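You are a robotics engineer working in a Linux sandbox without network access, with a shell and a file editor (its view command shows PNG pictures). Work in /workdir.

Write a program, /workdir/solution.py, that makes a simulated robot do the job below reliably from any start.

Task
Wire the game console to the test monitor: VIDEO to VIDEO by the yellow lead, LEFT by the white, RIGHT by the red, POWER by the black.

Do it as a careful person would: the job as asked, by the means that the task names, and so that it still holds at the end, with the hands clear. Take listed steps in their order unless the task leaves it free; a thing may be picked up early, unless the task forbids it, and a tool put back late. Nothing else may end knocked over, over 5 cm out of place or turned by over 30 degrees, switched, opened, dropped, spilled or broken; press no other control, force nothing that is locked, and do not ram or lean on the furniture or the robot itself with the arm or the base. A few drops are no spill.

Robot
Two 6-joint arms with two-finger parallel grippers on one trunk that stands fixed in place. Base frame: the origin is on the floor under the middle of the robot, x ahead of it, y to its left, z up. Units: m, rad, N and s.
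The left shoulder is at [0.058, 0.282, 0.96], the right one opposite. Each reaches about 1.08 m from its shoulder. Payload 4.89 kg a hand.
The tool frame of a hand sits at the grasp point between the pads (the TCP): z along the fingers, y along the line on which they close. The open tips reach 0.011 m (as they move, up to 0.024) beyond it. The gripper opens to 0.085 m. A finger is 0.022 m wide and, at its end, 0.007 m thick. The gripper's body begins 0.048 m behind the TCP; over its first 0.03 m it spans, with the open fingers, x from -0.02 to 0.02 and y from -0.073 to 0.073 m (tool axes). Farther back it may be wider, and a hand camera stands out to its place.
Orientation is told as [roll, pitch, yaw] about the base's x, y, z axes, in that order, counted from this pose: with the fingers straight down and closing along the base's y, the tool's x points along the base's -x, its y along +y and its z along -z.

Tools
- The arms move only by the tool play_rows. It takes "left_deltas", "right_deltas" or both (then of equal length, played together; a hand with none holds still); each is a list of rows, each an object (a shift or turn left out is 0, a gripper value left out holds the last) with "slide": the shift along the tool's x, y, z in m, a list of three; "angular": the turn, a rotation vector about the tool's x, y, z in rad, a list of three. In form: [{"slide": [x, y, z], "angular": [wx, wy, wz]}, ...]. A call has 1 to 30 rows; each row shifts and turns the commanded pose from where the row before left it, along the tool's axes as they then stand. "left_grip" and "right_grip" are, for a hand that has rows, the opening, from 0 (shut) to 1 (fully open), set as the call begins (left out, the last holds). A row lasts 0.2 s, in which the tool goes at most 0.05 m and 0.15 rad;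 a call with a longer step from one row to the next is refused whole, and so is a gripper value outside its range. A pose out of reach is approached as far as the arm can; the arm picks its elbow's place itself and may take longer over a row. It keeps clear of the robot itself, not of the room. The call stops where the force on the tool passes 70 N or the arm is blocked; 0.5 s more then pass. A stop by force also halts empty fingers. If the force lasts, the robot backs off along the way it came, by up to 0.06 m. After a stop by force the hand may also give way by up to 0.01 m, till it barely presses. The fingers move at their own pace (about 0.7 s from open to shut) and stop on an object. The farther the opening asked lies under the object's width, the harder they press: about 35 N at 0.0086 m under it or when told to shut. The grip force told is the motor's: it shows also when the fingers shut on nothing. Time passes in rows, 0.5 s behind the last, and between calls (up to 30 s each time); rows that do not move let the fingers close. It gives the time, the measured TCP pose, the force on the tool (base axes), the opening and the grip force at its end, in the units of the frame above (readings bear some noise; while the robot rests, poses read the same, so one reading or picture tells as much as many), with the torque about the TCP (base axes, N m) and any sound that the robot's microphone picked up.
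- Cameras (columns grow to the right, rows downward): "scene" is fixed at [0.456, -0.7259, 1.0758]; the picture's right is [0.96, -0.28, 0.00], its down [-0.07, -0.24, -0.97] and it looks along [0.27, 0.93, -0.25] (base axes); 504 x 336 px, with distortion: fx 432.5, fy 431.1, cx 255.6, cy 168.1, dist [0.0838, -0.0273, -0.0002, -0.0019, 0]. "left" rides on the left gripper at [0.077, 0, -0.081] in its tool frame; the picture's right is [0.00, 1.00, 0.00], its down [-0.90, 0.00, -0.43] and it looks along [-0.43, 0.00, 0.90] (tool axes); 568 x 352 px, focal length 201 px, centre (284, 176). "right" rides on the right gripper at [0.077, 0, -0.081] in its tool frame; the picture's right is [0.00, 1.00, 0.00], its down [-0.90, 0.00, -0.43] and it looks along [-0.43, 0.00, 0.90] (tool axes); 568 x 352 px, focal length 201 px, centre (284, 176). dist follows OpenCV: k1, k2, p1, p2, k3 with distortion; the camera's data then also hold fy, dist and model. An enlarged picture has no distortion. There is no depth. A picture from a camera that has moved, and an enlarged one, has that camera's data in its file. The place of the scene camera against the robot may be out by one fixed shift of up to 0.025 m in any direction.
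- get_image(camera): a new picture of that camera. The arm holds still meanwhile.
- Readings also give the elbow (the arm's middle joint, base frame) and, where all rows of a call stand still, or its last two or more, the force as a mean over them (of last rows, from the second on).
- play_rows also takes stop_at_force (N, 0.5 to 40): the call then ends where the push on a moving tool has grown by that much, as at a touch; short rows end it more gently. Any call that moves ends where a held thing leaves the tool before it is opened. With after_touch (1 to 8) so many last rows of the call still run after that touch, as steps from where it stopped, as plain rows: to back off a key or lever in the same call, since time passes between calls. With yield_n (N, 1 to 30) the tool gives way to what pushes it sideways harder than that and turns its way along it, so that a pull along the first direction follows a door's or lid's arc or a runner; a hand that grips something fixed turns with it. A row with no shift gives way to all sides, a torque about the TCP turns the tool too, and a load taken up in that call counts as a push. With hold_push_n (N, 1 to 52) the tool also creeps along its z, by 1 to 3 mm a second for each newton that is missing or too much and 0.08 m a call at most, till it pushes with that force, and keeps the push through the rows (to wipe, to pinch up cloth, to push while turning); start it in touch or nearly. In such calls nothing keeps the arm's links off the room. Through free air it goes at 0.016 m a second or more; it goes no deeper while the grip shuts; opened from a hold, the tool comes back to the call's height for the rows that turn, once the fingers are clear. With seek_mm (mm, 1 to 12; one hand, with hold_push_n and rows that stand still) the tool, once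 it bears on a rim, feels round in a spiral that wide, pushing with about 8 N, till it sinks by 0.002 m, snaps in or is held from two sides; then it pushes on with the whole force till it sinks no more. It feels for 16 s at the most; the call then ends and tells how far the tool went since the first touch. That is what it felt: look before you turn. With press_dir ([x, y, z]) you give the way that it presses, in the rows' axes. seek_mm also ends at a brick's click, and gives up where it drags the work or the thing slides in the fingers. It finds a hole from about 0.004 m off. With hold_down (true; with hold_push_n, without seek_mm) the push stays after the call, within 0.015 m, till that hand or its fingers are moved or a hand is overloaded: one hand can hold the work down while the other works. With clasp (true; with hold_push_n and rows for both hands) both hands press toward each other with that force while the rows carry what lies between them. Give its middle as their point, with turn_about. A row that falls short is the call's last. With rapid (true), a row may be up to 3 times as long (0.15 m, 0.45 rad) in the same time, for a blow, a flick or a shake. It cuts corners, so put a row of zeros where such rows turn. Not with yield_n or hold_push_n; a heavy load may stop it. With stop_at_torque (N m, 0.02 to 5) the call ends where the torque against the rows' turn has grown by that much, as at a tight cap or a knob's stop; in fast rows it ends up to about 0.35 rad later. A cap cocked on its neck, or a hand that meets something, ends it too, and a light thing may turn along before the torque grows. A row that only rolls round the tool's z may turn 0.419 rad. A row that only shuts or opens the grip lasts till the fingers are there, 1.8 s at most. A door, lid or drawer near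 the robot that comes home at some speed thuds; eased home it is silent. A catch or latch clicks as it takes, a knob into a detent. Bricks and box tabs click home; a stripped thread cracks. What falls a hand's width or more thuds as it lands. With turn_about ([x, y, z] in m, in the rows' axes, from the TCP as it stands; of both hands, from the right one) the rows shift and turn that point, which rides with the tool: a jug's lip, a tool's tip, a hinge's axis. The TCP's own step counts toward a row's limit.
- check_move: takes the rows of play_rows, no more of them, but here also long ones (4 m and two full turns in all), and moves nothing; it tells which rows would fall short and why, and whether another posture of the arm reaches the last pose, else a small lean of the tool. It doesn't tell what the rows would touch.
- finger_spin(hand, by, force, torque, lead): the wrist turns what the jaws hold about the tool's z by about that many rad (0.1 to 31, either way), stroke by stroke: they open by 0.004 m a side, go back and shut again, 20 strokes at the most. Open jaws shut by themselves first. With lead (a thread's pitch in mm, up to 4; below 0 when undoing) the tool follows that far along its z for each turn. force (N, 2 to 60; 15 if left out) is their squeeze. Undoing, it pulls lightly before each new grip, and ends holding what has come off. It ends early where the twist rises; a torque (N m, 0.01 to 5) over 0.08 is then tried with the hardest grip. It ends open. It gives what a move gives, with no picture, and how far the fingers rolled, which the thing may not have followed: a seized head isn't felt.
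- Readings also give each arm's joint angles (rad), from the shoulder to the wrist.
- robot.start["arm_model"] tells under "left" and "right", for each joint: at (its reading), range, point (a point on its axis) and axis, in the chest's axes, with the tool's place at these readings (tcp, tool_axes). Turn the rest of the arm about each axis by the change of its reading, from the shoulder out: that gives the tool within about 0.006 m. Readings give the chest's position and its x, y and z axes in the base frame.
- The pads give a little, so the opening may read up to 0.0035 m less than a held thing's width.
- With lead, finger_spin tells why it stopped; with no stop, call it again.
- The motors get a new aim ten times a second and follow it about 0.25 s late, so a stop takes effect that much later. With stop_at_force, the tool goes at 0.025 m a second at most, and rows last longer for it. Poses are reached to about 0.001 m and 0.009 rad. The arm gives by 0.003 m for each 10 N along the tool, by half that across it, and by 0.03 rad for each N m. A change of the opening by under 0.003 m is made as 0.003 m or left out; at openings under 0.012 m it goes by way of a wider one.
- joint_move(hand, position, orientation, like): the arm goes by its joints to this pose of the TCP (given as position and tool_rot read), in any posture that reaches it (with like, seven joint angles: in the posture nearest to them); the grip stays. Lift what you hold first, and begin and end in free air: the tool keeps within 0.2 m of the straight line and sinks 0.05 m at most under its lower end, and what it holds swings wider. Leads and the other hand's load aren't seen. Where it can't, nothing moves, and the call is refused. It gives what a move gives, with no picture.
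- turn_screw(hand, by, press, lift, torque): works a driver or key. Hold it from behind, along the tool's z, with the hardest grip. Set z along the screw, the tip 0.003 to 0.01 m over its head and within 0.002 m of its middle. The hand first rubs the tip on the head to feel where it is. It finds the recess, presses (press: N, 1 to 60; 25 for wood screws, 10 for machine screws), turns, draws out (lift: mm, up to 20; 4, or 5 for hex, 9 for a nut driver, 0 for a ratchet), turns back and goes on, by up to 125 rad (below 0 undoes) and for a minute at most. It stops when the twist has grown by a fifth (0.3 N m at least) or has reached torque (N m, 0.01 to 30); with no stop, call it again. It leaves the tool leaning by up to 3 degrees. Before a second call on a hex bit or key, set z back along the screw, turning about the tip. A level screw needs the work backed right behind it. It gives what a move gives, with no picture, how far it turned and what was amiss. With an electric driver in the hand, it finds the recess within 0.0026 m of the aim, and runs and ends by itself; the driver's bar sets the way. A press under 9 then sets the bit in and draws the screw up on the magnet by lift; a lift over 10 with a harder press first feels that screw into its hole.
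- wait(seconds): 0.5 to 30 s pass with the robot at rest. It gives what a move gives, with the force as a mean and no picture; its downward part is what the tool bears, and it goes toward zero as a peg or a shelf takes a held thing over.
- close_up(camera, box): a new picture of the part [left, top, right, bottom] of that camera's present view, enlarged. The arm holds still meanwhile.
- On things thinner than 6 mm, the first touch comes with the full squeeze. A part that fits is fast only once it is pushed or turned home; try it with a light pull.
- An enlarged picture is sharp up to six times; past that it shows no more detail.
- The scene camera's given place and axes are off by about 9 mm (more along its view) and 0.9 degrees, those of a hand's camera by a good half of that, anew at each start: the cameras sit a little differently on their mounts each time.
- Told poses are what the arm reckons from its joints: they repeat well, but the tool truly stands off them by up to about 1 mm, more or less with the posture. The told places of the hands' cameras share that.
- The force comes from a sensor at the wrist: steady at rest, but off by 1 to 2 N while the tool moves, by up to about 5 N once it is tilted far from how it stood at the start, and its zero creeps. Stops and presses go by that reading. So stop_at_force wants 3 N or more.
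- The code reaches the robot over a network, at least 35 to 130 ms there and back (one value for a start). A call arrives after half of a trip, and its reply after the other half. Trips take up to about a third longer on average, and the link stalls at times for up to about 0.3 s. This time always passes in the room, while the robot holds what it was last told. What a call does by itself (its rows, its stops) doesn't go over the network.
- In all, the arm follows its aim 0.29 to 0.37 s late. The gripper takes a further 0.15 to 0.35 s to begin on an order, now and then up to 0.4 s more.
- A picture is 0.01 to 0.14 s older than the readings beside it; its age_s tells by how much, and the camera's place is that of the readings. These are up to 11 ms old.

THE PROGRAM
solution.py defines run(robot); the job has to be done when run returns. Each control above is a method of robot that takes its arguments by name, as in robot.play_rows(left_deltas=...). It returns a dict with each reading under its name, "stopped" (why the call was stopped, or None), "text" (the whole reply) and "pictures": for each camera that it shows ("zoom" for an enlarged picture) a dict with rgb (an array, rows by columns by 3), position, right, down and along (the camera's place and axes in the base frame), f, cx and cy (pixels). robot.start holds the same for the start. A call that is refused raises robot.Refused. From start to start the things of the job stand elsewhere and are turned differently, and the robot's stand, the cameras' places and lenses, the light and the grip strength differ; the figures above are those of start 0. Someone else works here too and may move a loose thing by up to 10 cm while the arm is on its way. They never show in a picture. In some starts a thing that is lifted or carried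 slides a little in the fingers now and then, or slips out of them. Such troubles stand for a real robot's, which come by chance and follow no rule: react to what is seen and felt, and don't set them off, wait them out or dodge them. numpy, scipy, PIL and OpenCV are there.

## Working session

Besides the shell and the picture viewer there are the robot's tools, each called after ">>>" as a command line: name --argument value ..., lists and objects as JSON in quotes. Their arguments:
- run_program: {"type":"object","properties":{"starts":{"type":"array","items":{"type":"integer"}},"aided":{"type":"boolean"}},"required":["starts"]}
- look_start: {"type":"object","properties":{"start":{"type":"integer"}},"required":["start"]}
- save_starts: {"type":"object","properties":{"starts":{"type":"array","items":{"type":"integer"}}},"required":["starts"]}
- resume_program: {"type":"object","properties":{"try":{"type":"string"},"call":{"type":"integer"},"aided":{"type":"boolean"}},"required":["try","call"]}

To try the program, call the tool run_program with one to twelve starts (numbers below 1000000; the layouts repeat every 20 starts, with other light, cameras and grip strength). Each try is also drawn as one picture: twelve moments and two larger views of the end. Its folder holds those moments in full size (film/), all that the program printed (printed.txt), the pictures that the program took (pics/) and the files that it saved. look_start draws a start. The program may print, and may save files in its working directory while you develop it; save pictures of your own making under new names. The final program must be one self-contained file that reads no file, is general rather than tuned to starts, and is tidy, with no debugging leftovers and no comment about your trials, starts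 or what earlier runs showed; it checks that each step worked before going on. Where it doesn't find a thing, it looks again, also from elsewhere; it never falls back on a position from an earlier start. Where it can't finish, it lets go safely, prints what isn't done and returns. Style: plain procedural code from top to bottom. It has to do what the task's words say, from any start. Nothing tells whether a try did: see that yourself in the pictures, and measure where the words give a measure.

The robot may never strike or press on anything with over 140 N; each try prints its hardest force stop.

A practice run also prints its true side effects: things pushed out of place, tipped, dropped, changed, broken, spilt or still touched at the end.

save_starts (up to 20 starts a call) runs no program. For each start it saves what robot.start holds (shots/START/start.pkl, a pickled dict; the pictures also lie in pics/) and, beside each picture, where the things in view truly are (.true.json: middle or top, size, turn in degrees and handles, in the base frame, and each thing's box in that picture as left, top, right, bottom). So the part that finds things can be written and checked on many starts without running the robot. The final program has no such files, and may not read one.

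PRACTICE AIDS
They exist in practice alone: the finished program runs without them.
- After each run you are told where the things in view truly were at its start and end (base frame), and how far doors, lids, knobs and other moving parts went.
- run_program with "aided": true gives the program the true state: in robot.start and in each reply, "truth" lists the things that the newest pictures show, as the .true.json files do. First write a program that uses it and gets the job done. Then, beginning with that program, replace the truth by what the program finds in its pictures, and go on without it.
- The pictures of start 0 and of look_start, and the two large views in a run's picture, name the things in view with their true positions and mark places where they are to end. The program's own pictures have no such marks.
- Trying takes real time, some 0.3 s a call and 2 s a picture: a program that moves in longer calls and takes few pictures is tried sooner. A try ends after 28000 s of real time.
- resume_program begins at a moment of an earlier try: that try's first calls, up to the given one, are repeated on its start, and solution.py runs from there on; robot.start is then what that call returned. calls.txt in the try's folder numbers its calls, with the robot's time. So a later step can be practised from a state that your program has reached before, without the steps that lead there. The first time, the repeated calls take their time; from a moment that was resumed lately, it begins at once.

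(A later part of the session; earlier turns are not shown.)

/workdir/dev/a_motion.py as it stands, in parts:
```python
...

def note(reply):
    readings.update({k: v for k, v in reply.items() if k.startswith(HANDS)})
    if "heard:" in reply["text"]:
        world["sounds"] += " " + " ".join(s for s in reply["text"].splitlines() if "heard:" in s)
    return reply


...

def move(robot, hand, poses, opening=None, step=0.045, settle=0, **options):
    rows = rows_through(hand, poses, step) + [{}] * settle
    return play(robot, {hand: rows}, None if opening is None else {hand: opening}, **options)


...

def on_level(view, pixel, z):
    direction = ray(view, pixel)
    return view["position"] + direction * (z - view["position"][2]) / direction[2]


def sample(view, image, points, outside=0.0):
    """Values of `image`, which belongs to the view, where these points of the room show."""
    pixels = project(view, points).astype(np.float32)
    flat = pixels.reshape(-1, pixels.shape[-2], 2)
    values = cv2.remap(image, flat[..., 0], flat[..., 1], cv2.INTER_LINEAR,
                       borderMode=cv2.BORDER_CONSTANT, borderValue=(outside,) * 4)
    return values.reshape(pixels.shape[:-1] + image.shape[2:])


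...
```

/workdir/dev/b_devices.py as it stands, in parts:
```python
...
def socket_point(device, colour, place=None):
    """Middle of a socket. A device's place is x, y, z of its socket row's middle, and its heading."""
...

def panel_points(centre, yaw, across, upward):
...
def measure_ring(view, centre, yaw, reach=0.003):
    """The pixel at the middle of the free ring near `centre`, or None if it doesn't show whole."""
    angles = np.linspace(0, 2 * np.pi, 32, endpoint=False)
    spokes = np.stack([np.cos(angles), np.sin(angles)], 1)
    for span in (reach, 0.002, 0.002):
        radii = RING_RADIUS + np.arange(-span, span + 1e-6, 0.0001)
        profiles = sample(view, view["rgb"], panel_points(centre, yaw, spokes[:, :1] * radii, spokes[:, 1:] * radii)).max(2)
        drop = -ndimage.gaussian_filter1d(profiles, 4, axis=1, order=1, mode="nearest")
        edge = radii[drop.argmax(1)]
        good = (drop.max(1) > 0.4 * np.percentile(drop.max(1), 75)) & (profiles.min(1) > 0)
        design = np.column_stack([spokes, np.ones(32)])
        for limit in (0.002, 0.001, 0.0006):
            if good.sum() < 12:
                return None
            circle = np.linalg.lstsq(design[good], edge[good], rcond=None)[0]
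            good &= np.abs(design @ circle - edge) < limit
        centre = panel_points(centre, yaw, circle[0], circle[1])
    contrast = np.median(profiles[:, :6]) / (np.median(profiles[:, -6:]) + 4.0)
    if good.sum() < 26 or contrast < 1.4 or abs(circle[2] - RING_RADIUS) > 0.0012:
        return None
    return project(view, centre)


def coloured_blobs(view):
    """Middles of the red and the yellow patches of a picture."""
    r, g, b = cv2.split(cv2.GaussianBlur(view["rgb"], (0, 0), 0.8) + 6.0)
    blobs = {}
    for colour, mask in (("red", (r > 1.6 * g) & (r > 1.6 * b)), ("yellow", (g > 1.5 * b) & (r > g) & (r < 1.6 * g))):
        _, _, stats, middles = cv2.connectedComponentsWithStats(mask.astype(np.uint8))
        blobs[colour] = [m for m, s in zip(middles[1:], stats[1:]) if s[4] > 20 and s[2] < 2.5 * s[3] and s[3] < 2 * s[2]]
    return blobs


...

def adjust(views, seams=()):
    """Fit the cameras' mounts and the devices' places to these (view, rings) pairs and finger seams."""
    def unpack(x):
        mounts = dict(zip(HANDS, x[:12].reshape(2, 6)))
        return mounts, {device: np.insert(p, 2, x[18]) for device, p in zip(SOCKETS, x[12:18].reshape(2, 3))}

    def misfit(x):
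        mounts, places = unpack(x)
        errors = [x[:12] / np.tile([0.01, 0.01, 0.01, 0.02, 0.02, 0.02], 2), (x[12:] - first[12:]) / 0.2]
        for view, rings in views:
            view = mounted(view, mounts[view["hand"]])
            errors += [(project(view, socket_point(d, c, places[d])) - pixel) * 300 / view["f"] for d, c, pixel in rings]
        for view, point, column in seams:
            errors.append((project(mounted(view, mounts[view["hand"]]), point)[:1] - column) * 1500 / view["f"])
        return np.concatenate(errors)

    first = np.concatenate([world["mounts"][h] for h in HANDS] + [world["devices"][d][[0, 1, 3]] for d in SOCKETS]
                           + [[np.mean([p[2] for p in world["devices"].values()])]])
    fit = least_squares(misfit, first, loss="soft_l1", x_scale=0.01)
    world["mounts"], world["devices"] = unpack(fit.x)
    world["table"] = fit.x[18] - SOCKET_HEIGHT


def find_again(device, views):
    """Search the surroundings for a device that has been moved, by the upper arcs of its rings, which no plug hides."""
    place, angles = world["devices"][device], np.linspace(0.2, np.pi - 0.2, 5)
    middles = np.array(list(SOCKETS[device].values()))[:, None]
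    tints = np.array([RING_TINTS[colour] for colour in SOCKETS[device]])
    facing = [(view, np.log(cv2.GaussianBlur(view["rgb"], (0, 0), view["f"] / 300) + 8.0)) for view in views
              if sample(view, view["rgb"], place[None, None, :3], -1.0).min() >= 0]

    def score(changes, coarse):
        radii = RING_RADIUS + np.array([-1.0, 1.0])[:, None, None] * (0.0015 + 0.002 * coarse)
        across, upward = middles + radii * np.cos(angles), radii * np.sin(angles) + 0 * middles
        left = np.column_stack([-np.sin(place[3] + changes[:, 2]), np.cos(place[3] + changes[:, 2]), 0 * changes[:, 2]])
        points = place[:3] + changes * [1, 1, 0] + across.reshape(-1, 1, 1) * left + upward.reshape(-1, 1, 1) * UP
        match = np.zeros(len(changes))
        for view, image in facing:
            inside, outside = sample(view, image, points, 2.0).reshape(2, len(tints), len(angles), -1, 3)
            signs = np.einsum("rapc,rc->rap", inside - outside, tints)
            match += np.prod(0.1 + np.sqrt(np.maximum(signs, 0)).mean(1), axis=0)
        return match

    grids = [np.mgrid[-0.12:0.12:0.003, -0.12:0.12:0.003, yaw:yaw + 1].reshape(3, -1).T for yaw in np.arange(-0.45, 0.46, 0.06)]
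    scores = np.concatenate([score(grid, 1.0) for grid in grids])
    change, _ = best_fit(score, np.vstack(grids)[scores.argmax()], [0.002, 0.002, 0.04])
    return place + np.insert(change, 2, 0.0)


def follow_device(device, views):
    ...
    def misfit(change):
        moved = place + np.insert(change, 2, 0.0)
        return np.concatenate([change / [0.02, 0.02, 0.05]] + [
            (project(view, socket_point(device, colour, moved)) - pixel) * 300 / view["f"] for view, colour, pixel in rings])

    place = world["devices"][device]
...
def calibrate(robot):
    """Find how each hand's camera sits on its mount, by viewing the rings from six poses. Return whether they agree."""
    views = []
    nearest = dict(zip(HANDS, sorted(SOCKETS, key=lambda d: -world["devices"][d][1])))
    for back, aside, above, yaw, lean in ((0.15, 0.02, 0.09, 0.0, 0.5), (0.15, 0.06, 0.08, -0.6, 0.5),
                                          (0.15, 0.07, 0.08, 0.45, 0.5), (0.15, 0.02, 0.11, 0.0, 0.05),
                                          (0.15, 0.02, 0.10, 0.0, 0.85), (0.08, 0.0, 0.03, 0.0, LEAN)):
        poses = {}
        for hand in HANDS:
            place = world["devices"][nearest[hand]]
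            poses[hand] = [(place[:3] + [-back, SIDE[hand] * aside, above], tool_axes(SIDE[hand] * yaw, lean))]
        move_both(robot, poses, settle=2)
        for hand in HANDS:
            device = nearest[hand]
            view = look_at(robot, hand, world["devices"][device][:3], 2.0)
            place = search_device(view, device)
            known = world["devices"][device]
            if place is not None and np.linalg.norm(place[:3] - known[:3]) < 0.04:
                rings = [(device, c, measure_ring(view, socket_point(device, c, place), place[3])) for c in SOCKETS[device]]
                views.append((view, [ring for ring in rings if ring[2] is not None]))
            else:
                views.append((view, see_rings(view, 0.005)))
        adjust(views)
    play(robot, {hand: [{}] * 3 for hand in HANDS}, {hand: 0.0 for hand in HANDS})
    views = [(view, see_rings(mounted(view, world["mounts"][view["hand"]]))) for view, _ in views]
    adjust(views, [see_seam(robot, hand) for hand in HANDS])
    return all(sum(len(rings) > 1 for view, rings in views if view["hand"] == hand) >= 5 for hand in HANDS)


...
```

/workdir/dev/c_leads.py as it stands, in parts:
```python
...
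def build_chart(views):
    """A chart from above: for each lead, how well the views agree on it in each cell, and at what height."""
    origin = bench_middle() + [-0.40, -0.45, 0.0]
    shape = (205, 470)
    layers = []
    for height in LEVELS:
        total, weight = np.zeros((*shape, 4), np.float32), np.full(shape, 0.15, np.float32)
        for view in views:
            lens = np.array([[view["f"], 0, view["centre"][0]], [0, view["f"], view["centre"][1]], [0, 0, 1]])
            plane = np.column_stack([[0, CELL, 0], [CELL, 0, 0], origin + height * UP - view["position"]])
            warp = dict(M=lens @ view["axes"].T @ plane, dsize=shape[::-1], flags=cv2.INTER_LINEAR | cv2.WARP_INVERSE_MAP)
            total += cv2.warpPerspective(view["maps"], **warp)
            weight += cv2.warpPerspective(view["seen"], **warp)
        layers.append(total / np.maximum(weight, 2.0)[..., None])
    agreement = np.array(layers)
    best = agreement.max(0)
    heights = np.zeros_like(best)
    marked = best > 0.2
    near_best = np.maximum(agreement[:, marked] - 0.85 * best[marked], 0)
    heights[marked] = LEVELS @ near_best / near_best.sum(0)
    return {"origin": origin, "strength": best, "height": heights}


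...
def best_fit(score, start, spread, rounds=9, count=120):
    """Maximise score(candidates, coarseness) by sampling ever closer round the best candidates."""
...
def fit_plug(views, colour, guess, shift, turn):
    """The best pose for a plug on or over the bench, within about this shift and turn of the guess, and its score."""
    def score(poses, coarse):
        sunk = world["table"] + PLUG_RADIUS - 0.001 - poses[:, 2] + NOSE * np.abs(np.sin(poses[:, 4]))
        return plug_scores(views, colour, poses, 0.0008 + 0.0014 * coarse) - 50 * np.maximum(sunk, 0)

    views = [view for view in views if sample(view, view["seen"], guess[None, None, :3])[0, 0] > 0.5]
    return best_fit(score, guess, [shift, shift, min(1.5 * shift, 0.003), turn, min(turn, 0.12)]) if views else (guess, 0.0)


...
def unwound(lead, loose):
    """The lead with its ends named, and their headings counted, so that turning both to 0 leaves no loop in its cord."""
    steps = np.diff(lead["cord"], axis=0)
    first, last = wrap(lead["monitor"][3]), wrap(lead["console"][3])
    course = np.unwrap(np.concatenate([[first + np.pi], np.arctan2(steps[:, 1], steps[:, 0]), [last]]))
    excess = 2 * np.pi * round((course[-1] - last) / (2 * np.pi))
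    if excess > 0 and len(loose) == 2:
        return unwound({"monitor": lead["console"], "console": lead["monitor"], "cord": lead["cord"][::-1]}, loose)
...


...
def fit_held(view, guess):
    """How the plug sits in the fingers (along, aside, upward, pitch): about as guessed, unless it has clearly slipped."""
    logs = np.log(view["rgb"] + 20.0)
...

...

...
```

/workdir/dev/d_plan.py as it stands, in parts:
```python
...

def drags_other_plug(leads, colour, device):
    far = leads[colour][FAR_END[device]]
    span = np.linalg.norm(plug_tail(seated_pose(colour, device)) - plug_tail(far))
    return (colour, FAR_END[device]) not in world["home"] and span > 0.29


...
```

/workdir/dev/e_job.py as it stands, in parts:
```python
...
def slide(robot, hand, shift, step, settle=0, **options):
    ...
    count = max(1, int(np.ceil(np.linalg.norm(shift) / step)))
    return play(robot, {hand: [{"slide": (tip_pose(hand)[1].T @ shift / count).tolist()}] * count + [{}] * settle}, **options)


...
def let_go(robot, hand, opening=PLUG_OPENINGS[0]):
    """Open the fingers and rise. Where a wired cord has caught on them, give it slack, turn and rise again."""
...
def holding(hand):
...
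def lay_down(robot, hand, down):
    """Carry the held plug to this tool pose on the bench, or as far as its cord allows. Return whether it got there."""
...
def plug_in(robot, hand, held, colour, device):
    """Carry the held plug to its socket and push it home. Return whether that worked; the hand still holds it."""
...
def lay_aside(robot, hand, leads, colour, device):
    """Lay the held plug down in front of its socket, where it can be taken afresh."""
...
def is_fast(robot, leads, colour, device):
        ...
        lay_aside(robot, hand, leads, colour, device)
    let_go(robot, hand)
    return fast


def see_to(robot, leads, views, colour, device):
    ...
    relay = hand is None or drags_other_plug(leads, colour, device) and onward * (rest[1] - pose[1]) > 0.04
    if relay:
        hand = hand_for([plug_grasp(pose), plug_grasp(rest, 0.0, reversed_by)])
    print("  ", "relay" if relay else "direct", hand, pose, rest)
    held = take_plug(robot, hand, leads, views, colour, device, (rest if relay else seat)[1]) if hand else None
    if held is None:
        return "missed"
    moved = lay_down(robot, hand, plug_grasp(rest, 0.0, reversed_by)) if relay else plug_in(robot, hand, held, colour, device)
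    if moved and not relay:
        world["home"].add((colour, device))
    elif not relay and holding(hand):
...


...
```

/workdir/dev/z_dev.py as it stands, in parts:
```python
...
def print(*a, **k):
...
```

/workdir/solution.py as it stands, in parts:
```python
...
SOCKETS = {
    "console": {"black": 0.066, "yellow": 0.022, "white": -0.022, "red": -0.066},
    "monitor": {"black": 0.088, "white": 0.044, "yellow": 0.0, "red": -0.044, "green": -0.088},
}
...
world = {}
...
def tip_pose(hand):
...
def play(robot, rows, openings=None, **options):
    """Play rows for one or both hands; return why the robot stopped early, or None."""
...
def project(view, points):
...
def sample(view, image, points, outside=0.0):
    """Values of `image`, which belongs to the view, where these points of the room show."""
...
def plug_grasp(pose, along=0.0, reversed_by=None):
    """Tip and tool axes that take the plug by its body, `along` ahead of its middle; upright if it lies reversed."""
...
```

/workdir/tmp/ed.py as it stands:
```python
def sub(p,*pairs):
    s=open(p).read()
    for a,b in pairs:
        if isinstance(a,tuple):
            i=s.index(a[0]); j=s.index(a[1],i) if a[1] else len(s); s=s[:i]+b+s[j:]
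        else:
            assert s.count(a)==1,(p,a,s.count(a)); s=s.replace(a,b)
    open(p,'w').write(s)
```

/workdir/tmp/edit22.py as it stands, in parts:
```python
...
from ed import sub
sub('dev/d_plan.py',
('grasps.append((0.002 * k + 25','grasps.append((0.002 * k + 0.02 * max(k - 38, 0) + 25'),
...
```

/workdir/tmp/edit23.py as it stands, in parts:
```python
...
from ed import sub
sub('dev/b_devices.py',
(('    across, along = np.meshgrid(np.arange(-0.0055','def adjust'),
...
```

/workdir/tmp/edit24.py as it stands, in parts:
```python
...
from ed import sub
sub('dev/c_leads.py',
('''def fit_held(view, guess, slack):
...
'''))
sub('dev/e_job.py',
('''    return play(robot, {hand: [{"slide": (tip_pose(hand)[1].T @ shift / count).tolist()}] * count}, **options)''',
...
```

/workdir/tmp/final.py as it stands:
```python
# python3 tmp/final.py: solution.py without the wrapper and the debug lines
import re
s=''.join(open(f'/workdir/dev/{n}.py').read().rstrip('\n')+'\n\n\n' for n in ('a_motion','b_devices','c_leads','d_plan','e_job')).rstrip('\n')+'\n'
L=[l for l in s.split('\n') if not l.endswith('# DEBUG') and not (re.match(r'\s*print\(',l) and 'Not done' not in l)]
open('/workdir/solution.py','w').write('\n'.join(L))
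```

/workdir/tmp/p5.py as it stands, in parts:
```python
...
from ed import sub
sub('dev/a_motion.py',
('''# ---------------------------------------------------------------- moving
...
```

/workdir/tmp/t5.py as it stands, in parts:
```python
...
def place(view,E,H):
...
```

```bash
cd /workdir && python3 - <<'E'
import sys,re; sys.path.insert(0,'tmp')
from ed import sub
sub('dev/b_devices.py',
('''        profiles = sample(view, view["rgb"], panel_points(centre, yaw, spokes[:, :1] * radii, spokes[:, 1:] * radii)).max(2)
''','''        points = panel_points(centre, yaw, spokes[:, :1] * radii, spokes[:, 1:] * radii)
        profiles = sample(view, view["rgb"], points).max(2)
'''),
('''        blobs[colour] = [m for m, s in zip(middles[1:], stats[1:]) if s[4] > 20 and s[2] < 2.5 * s[3] and s[3] < 2 * s[2]]
''','''        blobs[colour] = [middle for middle, (_, _, width, height, area) in zip(middles[1:], stats[1:])
                         if area > 20 and width < 2.5 * height and height < 2 * width]
'''),
('''            errors += [(project(view, socket_point(d, c, places[d])) - pixel) * 300 / view["f"] for d, c, pixel in rings]
''','''            errors += [ring_error(view, socket_point(d, c, places[d]), pixel) for d, c, pixel in rings]
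'''),
('''def adjust(''','''def ring_error(view, point, pixel):
    """How far the point shows from the pixel, on a scale that doesn't depend on the zoom."""
    return (project(view, point) - pixel) * 300 / view["f"]


def adjust('''),
('''    grids = [np.mgrid[-0.12:0.12:0.003, -0.12:0.12:0.003, yaw:yaw + 1].reshape(3, -1).T for yaw in np.arange(-0.45, 0.46, 0.06)]
''','''    shifts = np.mgrid[-0.12:0.12:0.003, -0.12:0.12:0.003].reshape(2, -1).T
    grids = [np.insert(shifts, 2, yaw, axis=1) for yaw in np.arange(-0.45, 0.46, 0.06)]
'''),
('''        return np.concatenate([change / [0.02, 0.02, 0.05]] + [
            (project(view, socket_point(device, colour, moved)) - pixel) * 300 / view["f"] for view, colour, pixel in rings])
''','''        errors = [ring_error(view, socket_point(device, colour, moved), pixel) for view, colour, pixel in rings]
        return np.concatenate([change / [0.02, 0.02, 0.05]] + errors)
'''),
('''                rings = [(device, c, measure_ring(view, socket_point(device, c, place), place[3])) for c in SOCKETS[device]]
''','''                rings = [(device, colour, measure_ring(view, socket_point(device, colour, place), place[3]))
                         for colour in SOCKETS[device]]
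'''),
('''    """Find how each hand's camera sits on its mount, by viewing the rings from six poses. Return whether they agree."""''',
'''    """Find how each camera sits on its mount, by viewing the rings from six poses. Return whether the views agree."""'''),
('''    """Search the surroundings for a device that has been moved, by the upper arcs of its rings, which no plug hides."""''',
'''    """Search round about for a device that has been moved, by the upper arcs of its rings, which no plug hides."""'''))
sub('dev/c_leads.py',
('''            warp = dict(M=lens @ view["axes"].T @ plane, dsize=shape[::-1], flags=cv2.INTER_LINEAR | cv2.WARP_INVERSE_MAP)
''','''            warp = dict(M=lens @ view["axes"].T @ plane, dsize=shape[::-1],
                        flags=cv2.INTER_LINEAR | cv2.WARP_INVERSE_MAP)
'''),
('''    return best_fit(score, guess, [shift, shift, min(1.5 * shift, 0.003), turn, min(turn, 0.12)]) if views else (guess, 0.0)
''','''    spread = [shift, shift, min(1.5 * shift, 0.003), turn, min(turn, 0.12)]
    return best_fit(score, guess, spread) if views else (guess, 0.0)
'''),
('''so that turning both to 0 leaves no loop in its cord."""''','''so that turning both to 0 leaves no loop."""'''),
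('''(along, aside, upward, pitch): about as guessed, unless it has clearly slipped."""''','''(along, aside, upward, pitch): as guessed, unless it has clearly slipped."""'''))
sub('dev/e_job.py',
('''    return play(robot, {hand: [{"slide": (tip_pose(hand)[1].T @ shift / count).tolist()}] * count + [{}] * settle}, **options)
''','''    row = {"slide": (tip_pose(hand)[1].T @ shift / count).tolist()}
    return play(robot, {hand: [row] * count + [{}] * settle}, **options)
'''),
(('''    moved = lay_down(robot, hand, plug_grasp(rest''','''    let_go(robot, hand)
    return "missed" if not moved'''),'''    if relay:
        moved = lay_down(robot, hand, plug_grasp(rest, 0.0, reversed_by))
    else:
        moved = plug_in(robot, hand, held, colour, device)
        if moved:
            world["home"].add((colour, device))
        elif holding(hand):
            lay_aside(robot, hand, leads, colour, device)
'''))
E
python3 tmp/final.py && python3 - <<'E'
import ast,re
s=open('/workdir/solution.py').read(); t=ast.parse(s)
names=[n.name for n in t.body if isinstance(n,ast.FunctionDef)]+[x.id for n in t.body if isinstance(n,ast.Assign) for x in n.targets if isinstance(x,ast.Name)]
print('unused',[n for n in names if len(re.findall(r'\b'+n+r'\b',s))<2])
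for f in ast.walk(t):
    if isinstance(f,ast.FunctionDef):
        st={x.id for x in ast.walk(f) if isinstance(x,ast.Name) and isinstance(x.ctx,ast.Store)}|{a.arg for a in f.args.args}
        ld={x.id for x in ast.walk(f) if isinstance(x,ast.Name) and isinstance(x.ctx,ast.Load)}
        if st-ld-{'_'}: print(f.name,st-ld-{'_'})
print([n.name for n in t.body if isinstance(n,ast.FunctionDef) and not ast.get_docstring(n)])
print(max(map(len,s.split('\n'))))
E
sed -n '/^# -* handling/,$p' solution.py
```

```text
unused ['on_level', 'run']
['unit', 'heading', 'wrap', 'tool_yaw', 'tool_lean', 'note', 'tip_pose', 'force', 'move', 'move_both', 'set_opening', 'project', 'ray', 'on_level', 'panel_points', 'ring_colour', 'box_corners', 'device_box', 'chart_values', 'plug_axis', 'seated_pose', 'plug_tail', 'cord_from', 'cord_beads', 'loose_ends', 'drags_other_plug', 'holding', 'run']
120
# ---------------------------------------------------------------- handling

SNAG_FORCE = 5
ARM_STIFFNESS = 3000
MOST_ROUNDS = 40


def slide(robot, hand, shift, step, settle=0, **options):
    """Shift the commanded pose along a line; unlike move, this keeps a push that is already there."""
    count = max(1, int(np.ceil(np.linalg.norm(shift) / step)))
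    row = {"slide": (tip_pose(hand)[1].T @ shift / count).tolist()}
    return play(robot, {hand: [row] * count + [{}] * settle}, **options)


def reach_in(robot, hand, pose, opening, furthest_y):
    """Take one hand to a pose over the bench while the other makes room for work as far over as `furthest_y`."""
    other, middle = OTHER[hand], bench_middle()
    y = SIDE[other] * max(SIDE[other] * tip_pose(other)[0][1], SIDE[other] * furthest_y + 0.4)
    aside = np.array([middle[0] - 0.2, y, middle[2] + 0.22])
    move_both(robot, {hand: [pose], other: [(aside, tool_axes(0, 0))]}, {hand: opening}, settle=1)


def let_go(robot, hand, opening=PLUG_OPENINGS[0]):
    """Open the fingers and rise. Where a wired cord has caught on them, give it slack, turn and rise again."""
    set_opening(robot, hand, opening)
    clear = backed_off(tip_pose(hand), 0.05)
    for yaw in (0.0, 0.9, -0.9, 1.6, -1.6):
        above = raised(clear, 0.21)
        above[0][0] = min(above[0][0], bench_middle()[0] - 0.11)
        if not (move(robot, hand, [clear], step=0.03, stop_at_force=SNAG_FORCE)
                or move(robot, hand, [above], 0.05, step=0.03, stop_at_force=SNAG_FORCE)):
            return
        slack = tip_pose(hand)[0] + 0.08 * unit(force(hand))
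        slack[0] = min(slack[0], bench_middle()[0] - 0.11)
        clear = raised((slack, tool_axes(yaw, 0.0)), 0.04)
        move(robot, hand, [clear], step=0.02, stop_at_force=SNAG_FORCE)
        clear = backed_off(tip_pose(hand), 0.02)
    world["caught"] = True


def seat_console(robot):
    """Ease the light console back against the rail behind it, so that it stands firm under a plug's push."""
    place = world["devices"]["console"]
    inward, axes = heading(place[3]), tool_axes(place[3])
    front = (place[:3] - 0.018 * inward, axes)
    hand = hand_for([front, (place[:3] + 0.02 * inward, axes)]) or "left"
    reach_in(robot, hand, backed_off(front, 0.06), 0.076, place[1])
    move(robot, hand, [front], step=0.03)
    slide(robot, hand, 0.09 * inward, 0.003, stop_at_force=24)
    touch = tip_pose(hand)[0]
    move(robot, hand, [(touch - 0.015 * inward, axes), (touch + [-0.08, 0.0, 0.04], axes)], settle=1)
    follow_device("console", [look_at(robot, hand, touch + 0.008 * inward, 2.0)])
    world["rail"] = world["devices"]["console"][0]


def draw_from_under(robot, hand, pose, beads):
    """Draw the held plug back along the bench until no cord lies over its pin, since the pin would lift that cord."""
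    ahead, aside, above = Rotation.from_euler("z", -pose[3]).apply(beads[:, :3] - pose[:3]).T
    nearest = ahead[(np.abs(aside) < 0.012) & (ahead > 0.01) & (above > 0)].min(initial=1.0)
    if nearest < 0.034:
        slide(robot, hand, (nearest - 0.038) * heading(pose[3]) + 0.002 * UP, 0.008, stop_at_force=SNAG_FORCE)


def take_plug(robot, hand, leads, views, colour, device, goal_y):
    """Look closely at the plug and grip it. Return how it sits in the fingers, or None."""
    pose, beads = leads[colour][device], obstacles(leads, colour, device, 8)
    (_, along, opening), reversed_by = best_plug_grasp(pose, beads), half_turns(pose)
    furthest = min(pose[1], goal_y) if hand == "left" else max(pose[1], goal_y)
    reach_in(robot, hand, backed_off(plug_grasp(pose, along), 0.06), opening, furthest)
    close = add_colour_maps(look_at(robot, hand, pose[:3], 3.5), 0.002)
    pose, _ = fit_plug([close] * 3 + views, colour, pose, 0.001, 0.05)
    seen = plug_scores([close], colour, pose[None], 0.0012)[0]
    if seen < 0.3:
        return None
    if pose[2] < world["table"] + PLUG_RADIUS + 0.0025 and abs(pose[4]) < 0.12:
        pose[2], pose[4] = world["table"] + PLUG_RADIUS, 0.0
    grasp = plug_grasp(pose, along, reversed_by)
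    move(robot, hand, [backed_off(grasp, 0.018)], step=0.025)
    move(robot, hand, [grasp], step=0.005, stop_at_force=6)
    if np.linalg.norm(tip_pose(hand)[0] - grasp[0]) < 0.003:
        set_opening(robot, hand, 0.0)
        if abs(readings[hand + "_opening"] - 0.0119) < 0.0009:
            tip, axes = tip_pose(hand)
            centre, axis = np.array([pose[:3] - tip, plug_axis(pose)]) @ axes @ plug_frame(LEAN).T
            draw_from_under(robot, hand, pose, beads)
            return np.array([centre[0], 0.0, centre[2], np.arctan2(axis[2], axis[0])])
    let_go(robot, hand, opening)
    return None


def holding(hand):
    return readings[hand + "_opening"] > 0.009


def carrying_pose(held, pose):
    """The tool pose that puts the held plug's pin where it would be at this level pose."""
    axes = tool_axes(pose[3], np.clip(LEAN - held[3], 0.38, 0.7))
    pin = held[:3] @ plug_frame(LEAN) + 0.026 * plug_frame(LEAN - held[3])[0]
    return pose[:3] + 0.026 * heading(pose[3]) - axes @ pin, axes


def lift(hand, height):
    """Poses that draw the held plug back, out of its socket if it is in one, and then up."""
    tip, axes = tip_pose(hand)
    in_socket = tip[0] > bench_middle()[0] - 0.035 and tip[2] > world["table"] + 0.025
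    clear = (tip - [0.025, 0.0, 0.0], axes) if in_socket else backed_off((tip, axes), 0.025)
    above = raised(clear, max(height, clear[0][2] - world["table"]))
    above[0][0] = min(above[0][0], bench_middle()[0] - 0.075)
    return [clear, above]


def draw_along(robot, hand, poses, step):
    """Move with a lead in the fingers; where it snags, stop and give it slack. Return whether the way was free."""
    start = tip_pose(hand)[0]
    if not move(robot, hand, poses, step=step, stop_at_force=SNAG_FORCE):
        return True
    tip, axes = tip_pose(hand)
    back = (start - tip) * [1, 1, 0]
    move(robot, hand, [(tip + min(np.linalg.norm(back), 0.03) * unit(back), axes)], step=step, stop_at_force=SNAG_FORCE)
    return False


def lay_down(robot, hand, down):
    """Carry the held plug to this tool pose on the bench, or as far as its cord allows. Return whether it got there."""
    clear, above = lift(hand, 0.055)
    over = raised(down, 0.05)
    halfway = ((above[0] + over[0]) / 2, tool_axes((tool_yaw(above[1]) + tool_yaw(over[1])) / 2, tool_lean(over[1])))
    arrived = draw_along(robot, hand, [clear, above, halfway, over], 0.025)
    if holding(hand):
        place = down if arrived else tip_pose(hand)
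        move(robot, hand, [raised(place, down[0][2] - world["table"] + 0.001)], step=0.005, stop_at_force=SNAG_FORCE)
    return arrived


def pull_free(robot, leads, colour, device):
    """Draw a plug that can't be taken as it lies, or the lead's other such plug, to a free place by its cord."""
    ends = [end for end in loose_ends(leads) if end[0] == colour and (end[1] == device or not is_free(leads, *end))]
    plans = [plan for plan in (plan_pull(leads, *end) for end in ends) if plan]
    if not plans:
        return False
    _, hand, grasp, end = min(plans, key=lambda plan: plan[0])
    ys = (grasp[0][1], end[0][1])
    reach_in(robot, hand, backed_off(grasp, 0.06), CORD_OPENING, min(ys) if hand == "left" else max(ys))
    close = add_colour_maps(look_at(robot, hand, grasp[0], 3.5), 0.002)
    across = grasp[0] + 0.002 * UP + np.outer(np.linspace(-0.006, 0.006, 25), grasp[1][:, 1])
    if sample(close, close[colour], across[None]).max() < 0.2:
        return False
    move(robot, hand, [backed_off(grasp, 0.012)], step=0.025)
    move(robot, hand, [grasp], step=0.003, stop_at_force=5)
    set_opening(robot, hand, 0.0)
    if 0.001 < readings[hand + "_opening"] < 0.0055:
        draw_along(robot, hand, [backed_off(grasp, 0.004), backed_off(end, 0.004)], 0.008)
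        move(robot, hand, [raised(tip_pose(hand), 0.003)], step=0.004, stop_at_force=3)
    let_go(robot, hand, CORD_OPENING)
    return True


def ease_off(robot, hand, inward):
    """Take most of the push off a plug, so that the hand doesn't spring forward as the fingers open."""
    slide(robot, hand, min(force(hand) @ inward + 2.0, 0.0) / ARM_STIFFNESS * inward, 0.005)


def push_home(robot, hand, home, inward, pin):
    """Push the held plug on in short steps, giving way to what presses it sideways. Return whether it snapped in."""
    earlier, unloaded = len(world["sounds"]), force(hand)
    slide(robot, hand, (pin - 0.002) * inward, 0.0015, settle=1, stop_at_force=7)
    for _ in range(22):
        load, short = force(hand) - unloaded, (home - tip_pose(hand)[0]) @ inward
        push = -load @ inward
        on_rim, sliding = push > np.interp(short, [0.006, 0.012], [26, 7]), short < -0.002 and push > 18
        if "snap" in world["sounds"][earlier:] or on_rim or sliding or not holding(hand):
            break
        aside = load + push * inward
        give = np.clip((np.linalg.norm(aside) - 1) / ARM_STIFFNESS, 0, 0.0006) * unit(aside)
        slide(robot, hand, 0.0015 * inward + give, 0.002, settle=1)
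    if "snap" in world["sounds"][earlier:]:
        slide(robot, hand, 0.004 * inward, 0.001, stop_at_force=7)
    return "snap" in world["sounds"][earlier:] and "pop" not in world["sounds"][earlier:]


def plug_in(robot, hand, held, colour, device):
    """Carry the held plug to its socket and push it home. Return whether that worked; the hand still holds it."""
    seat = seated_pose(colour, device)
    tip, axes = carrying_pose(held, seat)
    trailing = heading(seat[3] + (np.pi / 2 if device == "monitor" else -np.pi / 2))
    lookout = raised((tip - 0.055 * heading(seat[3]) + 0.04 * trailing, axes), 0.078)
    if not draw_along(robot, hand, lift(hand, 0.06) + [lookout], 0.025) or not holding(hand):
        return False
    follow_device(device, [look_at(robot, hand, socket_point(device, colour), 3.0)])
    seat, pin = seated_pose(colour, device), PIN_LENGTH[colour]
    inward, across = heading(seat[3]), heading(seat[3] + np.pi / 2)
    for aside, above in ((0, 0), (0, 0), (0, 1), (0, -1), (1, 0), (-1, 0)):
        for _ in range(3):
            held = fit_held(look_at(robot, hand, tip_pose(hand)[0], 5.0), held)
            home, axes = carrying_pose(held, seat)
            home += 0.0015 * (aside * across + above * UP)
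            front = home - (pin + 0.005) * inward
            error = front - tip_pose(hand)[0]
            if not holding(hand) or abs(LEAN - held[3] - 0.54) > 0.22:
                return False
            if np.linalg.norm(error - (error @ inward) * inward) < 0.0005:
                break
            move(robot, hand, [(front - 0.004 * inward, axes), (front, axes)], step=0.02, settle=1)
        if push_home(robot, hand, home, inward, pin):
            ease_off(robot, hand, inward)
            return True
        short = (home - tip_pose(hand)[0]) @ inward
        slide(robot, hand, front - tip_pose(hand)[0] + min(force(hand) @ inward, 0.0) / ARM_STIFFNESS * inward, 0.005)
        if short < 0.002:
            return False
        if abs(short - pin) < 0.005:
            held[[0, 2]] += (short - pin + 0.0007) * np.array([1.0, -0.5])
    return False


def lay_aside(robot, hand, leads, colour, device):
    """Lay the held plug down in front of its socket, where it can be taken afresh."""
    pose = seated_pose(colour, device) - [0.19, 0.0, SOCKET_HEIGHT - PLUG_RADIUS, 0.0, 0.0]
    lay_down(robot, hand, plug_grasp(resting_place(leads, colour, device, pose) if colour in leads else pose))


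def is_fast(robot, leads, colour, device):
    """Try a plug that may have come loose in its socket with a light pull. If it comes out, it is laid aside."""
    seat = seated_pose(colour, device)
    grasp, inward = plug_grasp(seat, -0.008), heading(seat[3])
    hand = hand_for([grasp]) or ("left" if device == "console" else "right")
    reach_in(robot, hand, backed_off(grasp, 0.06), PLUG_OPENINGS[0], seat[1])
    move(robot, hand, [grasp], step=0.01, stop_at_force=SNAG_FORCE)
    set_opening(robot, hand, 0.0)
    unloaded, fast = force(hand), False
    for _ in range(6):
        if holding(hand) and not fast:
            slide(robot, hand, -0.0006 * inward, 0.002, settle=2)
            fast = (force(hand) - unloaded) @ inward > 4.5
    if fast:
        slide(robot, hand, 0.005 * inward, 0.001, stop_at_force=14)
        ease_off(robot, hand, inward)
    elif holding(hand):
        lay_aside(robot, hand, leads, colour, device)
    let_go(robot, hand)
    return fast


def see_to(robot, leads, views, colour, device):
    """One step toward getting this plug into its socket. Return how it went, as one of STEP_COSTS."""
    pose, steps = leads[colour][device], world["steps"][colour, device]
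    pulls_spent = len(steps) >= 4 and all("pulled" in step for step in steps[-4:])
    if not (is_free(leads, colour, device) or pulls_spent) or steps[-2:] == ["missed", "missed"]:
        return "pulled" if pull_free(robot, leads, colour, device) else "not pulled"
    seat, onward, reversed_by = seated_pose(colour, device), 1.0 if device == "console" else -1.0, half_turns(pose)
    halfway = socket_point(FAR_END[device], colour) + [-0.2, 0.16 * onward, 0.0]
    yaw = np.clip(0.9 * onward, np.pi * reversed_by - 2.0, np.pi * reversed_by + 2.0)
    rest = resting_place(leads, colour, device, np.append(halfway, yaw))
    hand = None if reversed_by else hand_for([plug_grasp(pose), plug_grasp(seat)])
    relay = hand is None or drags_other_plug(leads, colour, device) and onward * (rest[1] - pose[1]) > 0.04
    if relay:
        hand = hand_for([plug_grasp(pose), plug_grasp(rest, 0.0, reversed_by)])
    held = take_plug(robot, hand, leads, views, colour, device, (rest if relay else seat)[1]) if hand else None
    if held is None:
        return "missed"
    if relay:
        moved = lay_down(robot, hand, plug_grasp(rest, 0.0, reversed_by))
    else:
        moved = plug_in(robot, hand, held, colour, device)
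        if moved:
            world["home"].add((colour, device))
        elif holding(hand):
            lay_aside(robot, hand, leads, colour, device)
    let_go(robot, hand)
    return "missed" if not moved else "turned" if reversed_by else "moved"


def wire_leads(robot):
    """Survey and take one step, until all plugs are home. Return what stood in the way, or None."""
    seat_console(robot)
    variant = 0
    for _ in range(MOST_ROUNDS):
        if world["caught"]:
            return "a cord is caught on the fingers, so the arms stay where they are"
        leads, views = survey(robot, variant)
        end = next_end(leads)
        if world["doubted"]:
            world["tested"].append(world["doubted"])
            if not is_fast(robot, leads, *world["doubted"]):
                world["home"].remove(world["doubted"])
        elif len(world["home"]) == len(ENDS):
            return None
        elif world["devices"]["console"][0] < world["rail"] - 0.005:
            seat_console(robot)
        elif end is None:
            variant += 1
        else:
            world["steps"][end].append(see_to(robot, leads, views, *end))
            variant += world["steps"][end][-1] in ("missed", "not pulled")
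    return None if len(world["home"]) == len(ENDS) else "a lead couldn't be found, freed or pushed home"


def put_down(robot):
    """Lay down whatever plug or cord the hands hold, and rise."""
    for hand in HANDS:
        if readings[hand + "_opening"] < CORD_OPENING - 0.001:
            lay_down(robot, hand, raised(lift(hand, 0.0)[1], PLUG_RADIUS))
        let_go(robot, hand)


def run(robot):
    begin(robot)
    if not set_up(robot):
        print("Not done: the sockets of the console and the monitor weren't found, so no lead is wired.")
        return
    try:
        trouble = wire_leads(robot)
    except robot.Refused as refusal:
        trouble = f"the robot refused a move ({refusal})"
        put_down(robot)
    if trouble:
        print(f"Not done: {trouble}.")
    for colour, device in ENDS:
        if (colour, device) not in world["home"]:
            print(f"Not done: the {colour} lead isn't plugged into the {device}.")
```

```bash
cd /workdir && python3 - <<'E'
import sys,re; sys.path.insert(0,'tmp')
from ed import sub
sub('dev/a_motion.py',
(('def on_level(','def sample('),''),
('def note(reply):\n','def note(reply):\n    """Keep a reply\'s readings and what the microphone picked up."""\n'),
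('def move(robot, hand, poses, opening=None, step=0.045, settle=0, **options):\n','def move(robot, hand, poses, opening=None, step=0.045, settle=0, **options):\n    """Take the tip through these poses, then rest for `settle` rows. Return why it stopped early, or None."""\n'))
sub('dev/d_plan.py',
('def drags_other_plug(leads, colour, device):\n','def drags_other_plug(leads, colour, device):\n    """Whether the lead\'s other plug is loose and too far from this one\'s socket to stay where it lies."""\n'))
sub('dev/e_job.py',
('def holding(hand):\n','def holding(hand):\n    """Whether the shut fingers still have a plug between them."""\n'),
('def run(robot):\n','def run(robot):\n    """Do the job, and print what is left undone, if anything."""\n'))
E
python3 tmp/final.py && python3 -c "import solution" && grep -nE "print|open\(|pickle|truth|DEBUG" solution.py; cp solution.py keep/final_a.py
```

```text
1462:    """Do the job, and print what is left undone, if anything."""
1465:        print("Not done: the sockets of the console and the monitor weren't found, so no lead is wired.")
1473:        print(f"Not done: {trouble}.")
1476:            print(f"Not done: the {colour} lead isn't plugged into the {device}.")
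```

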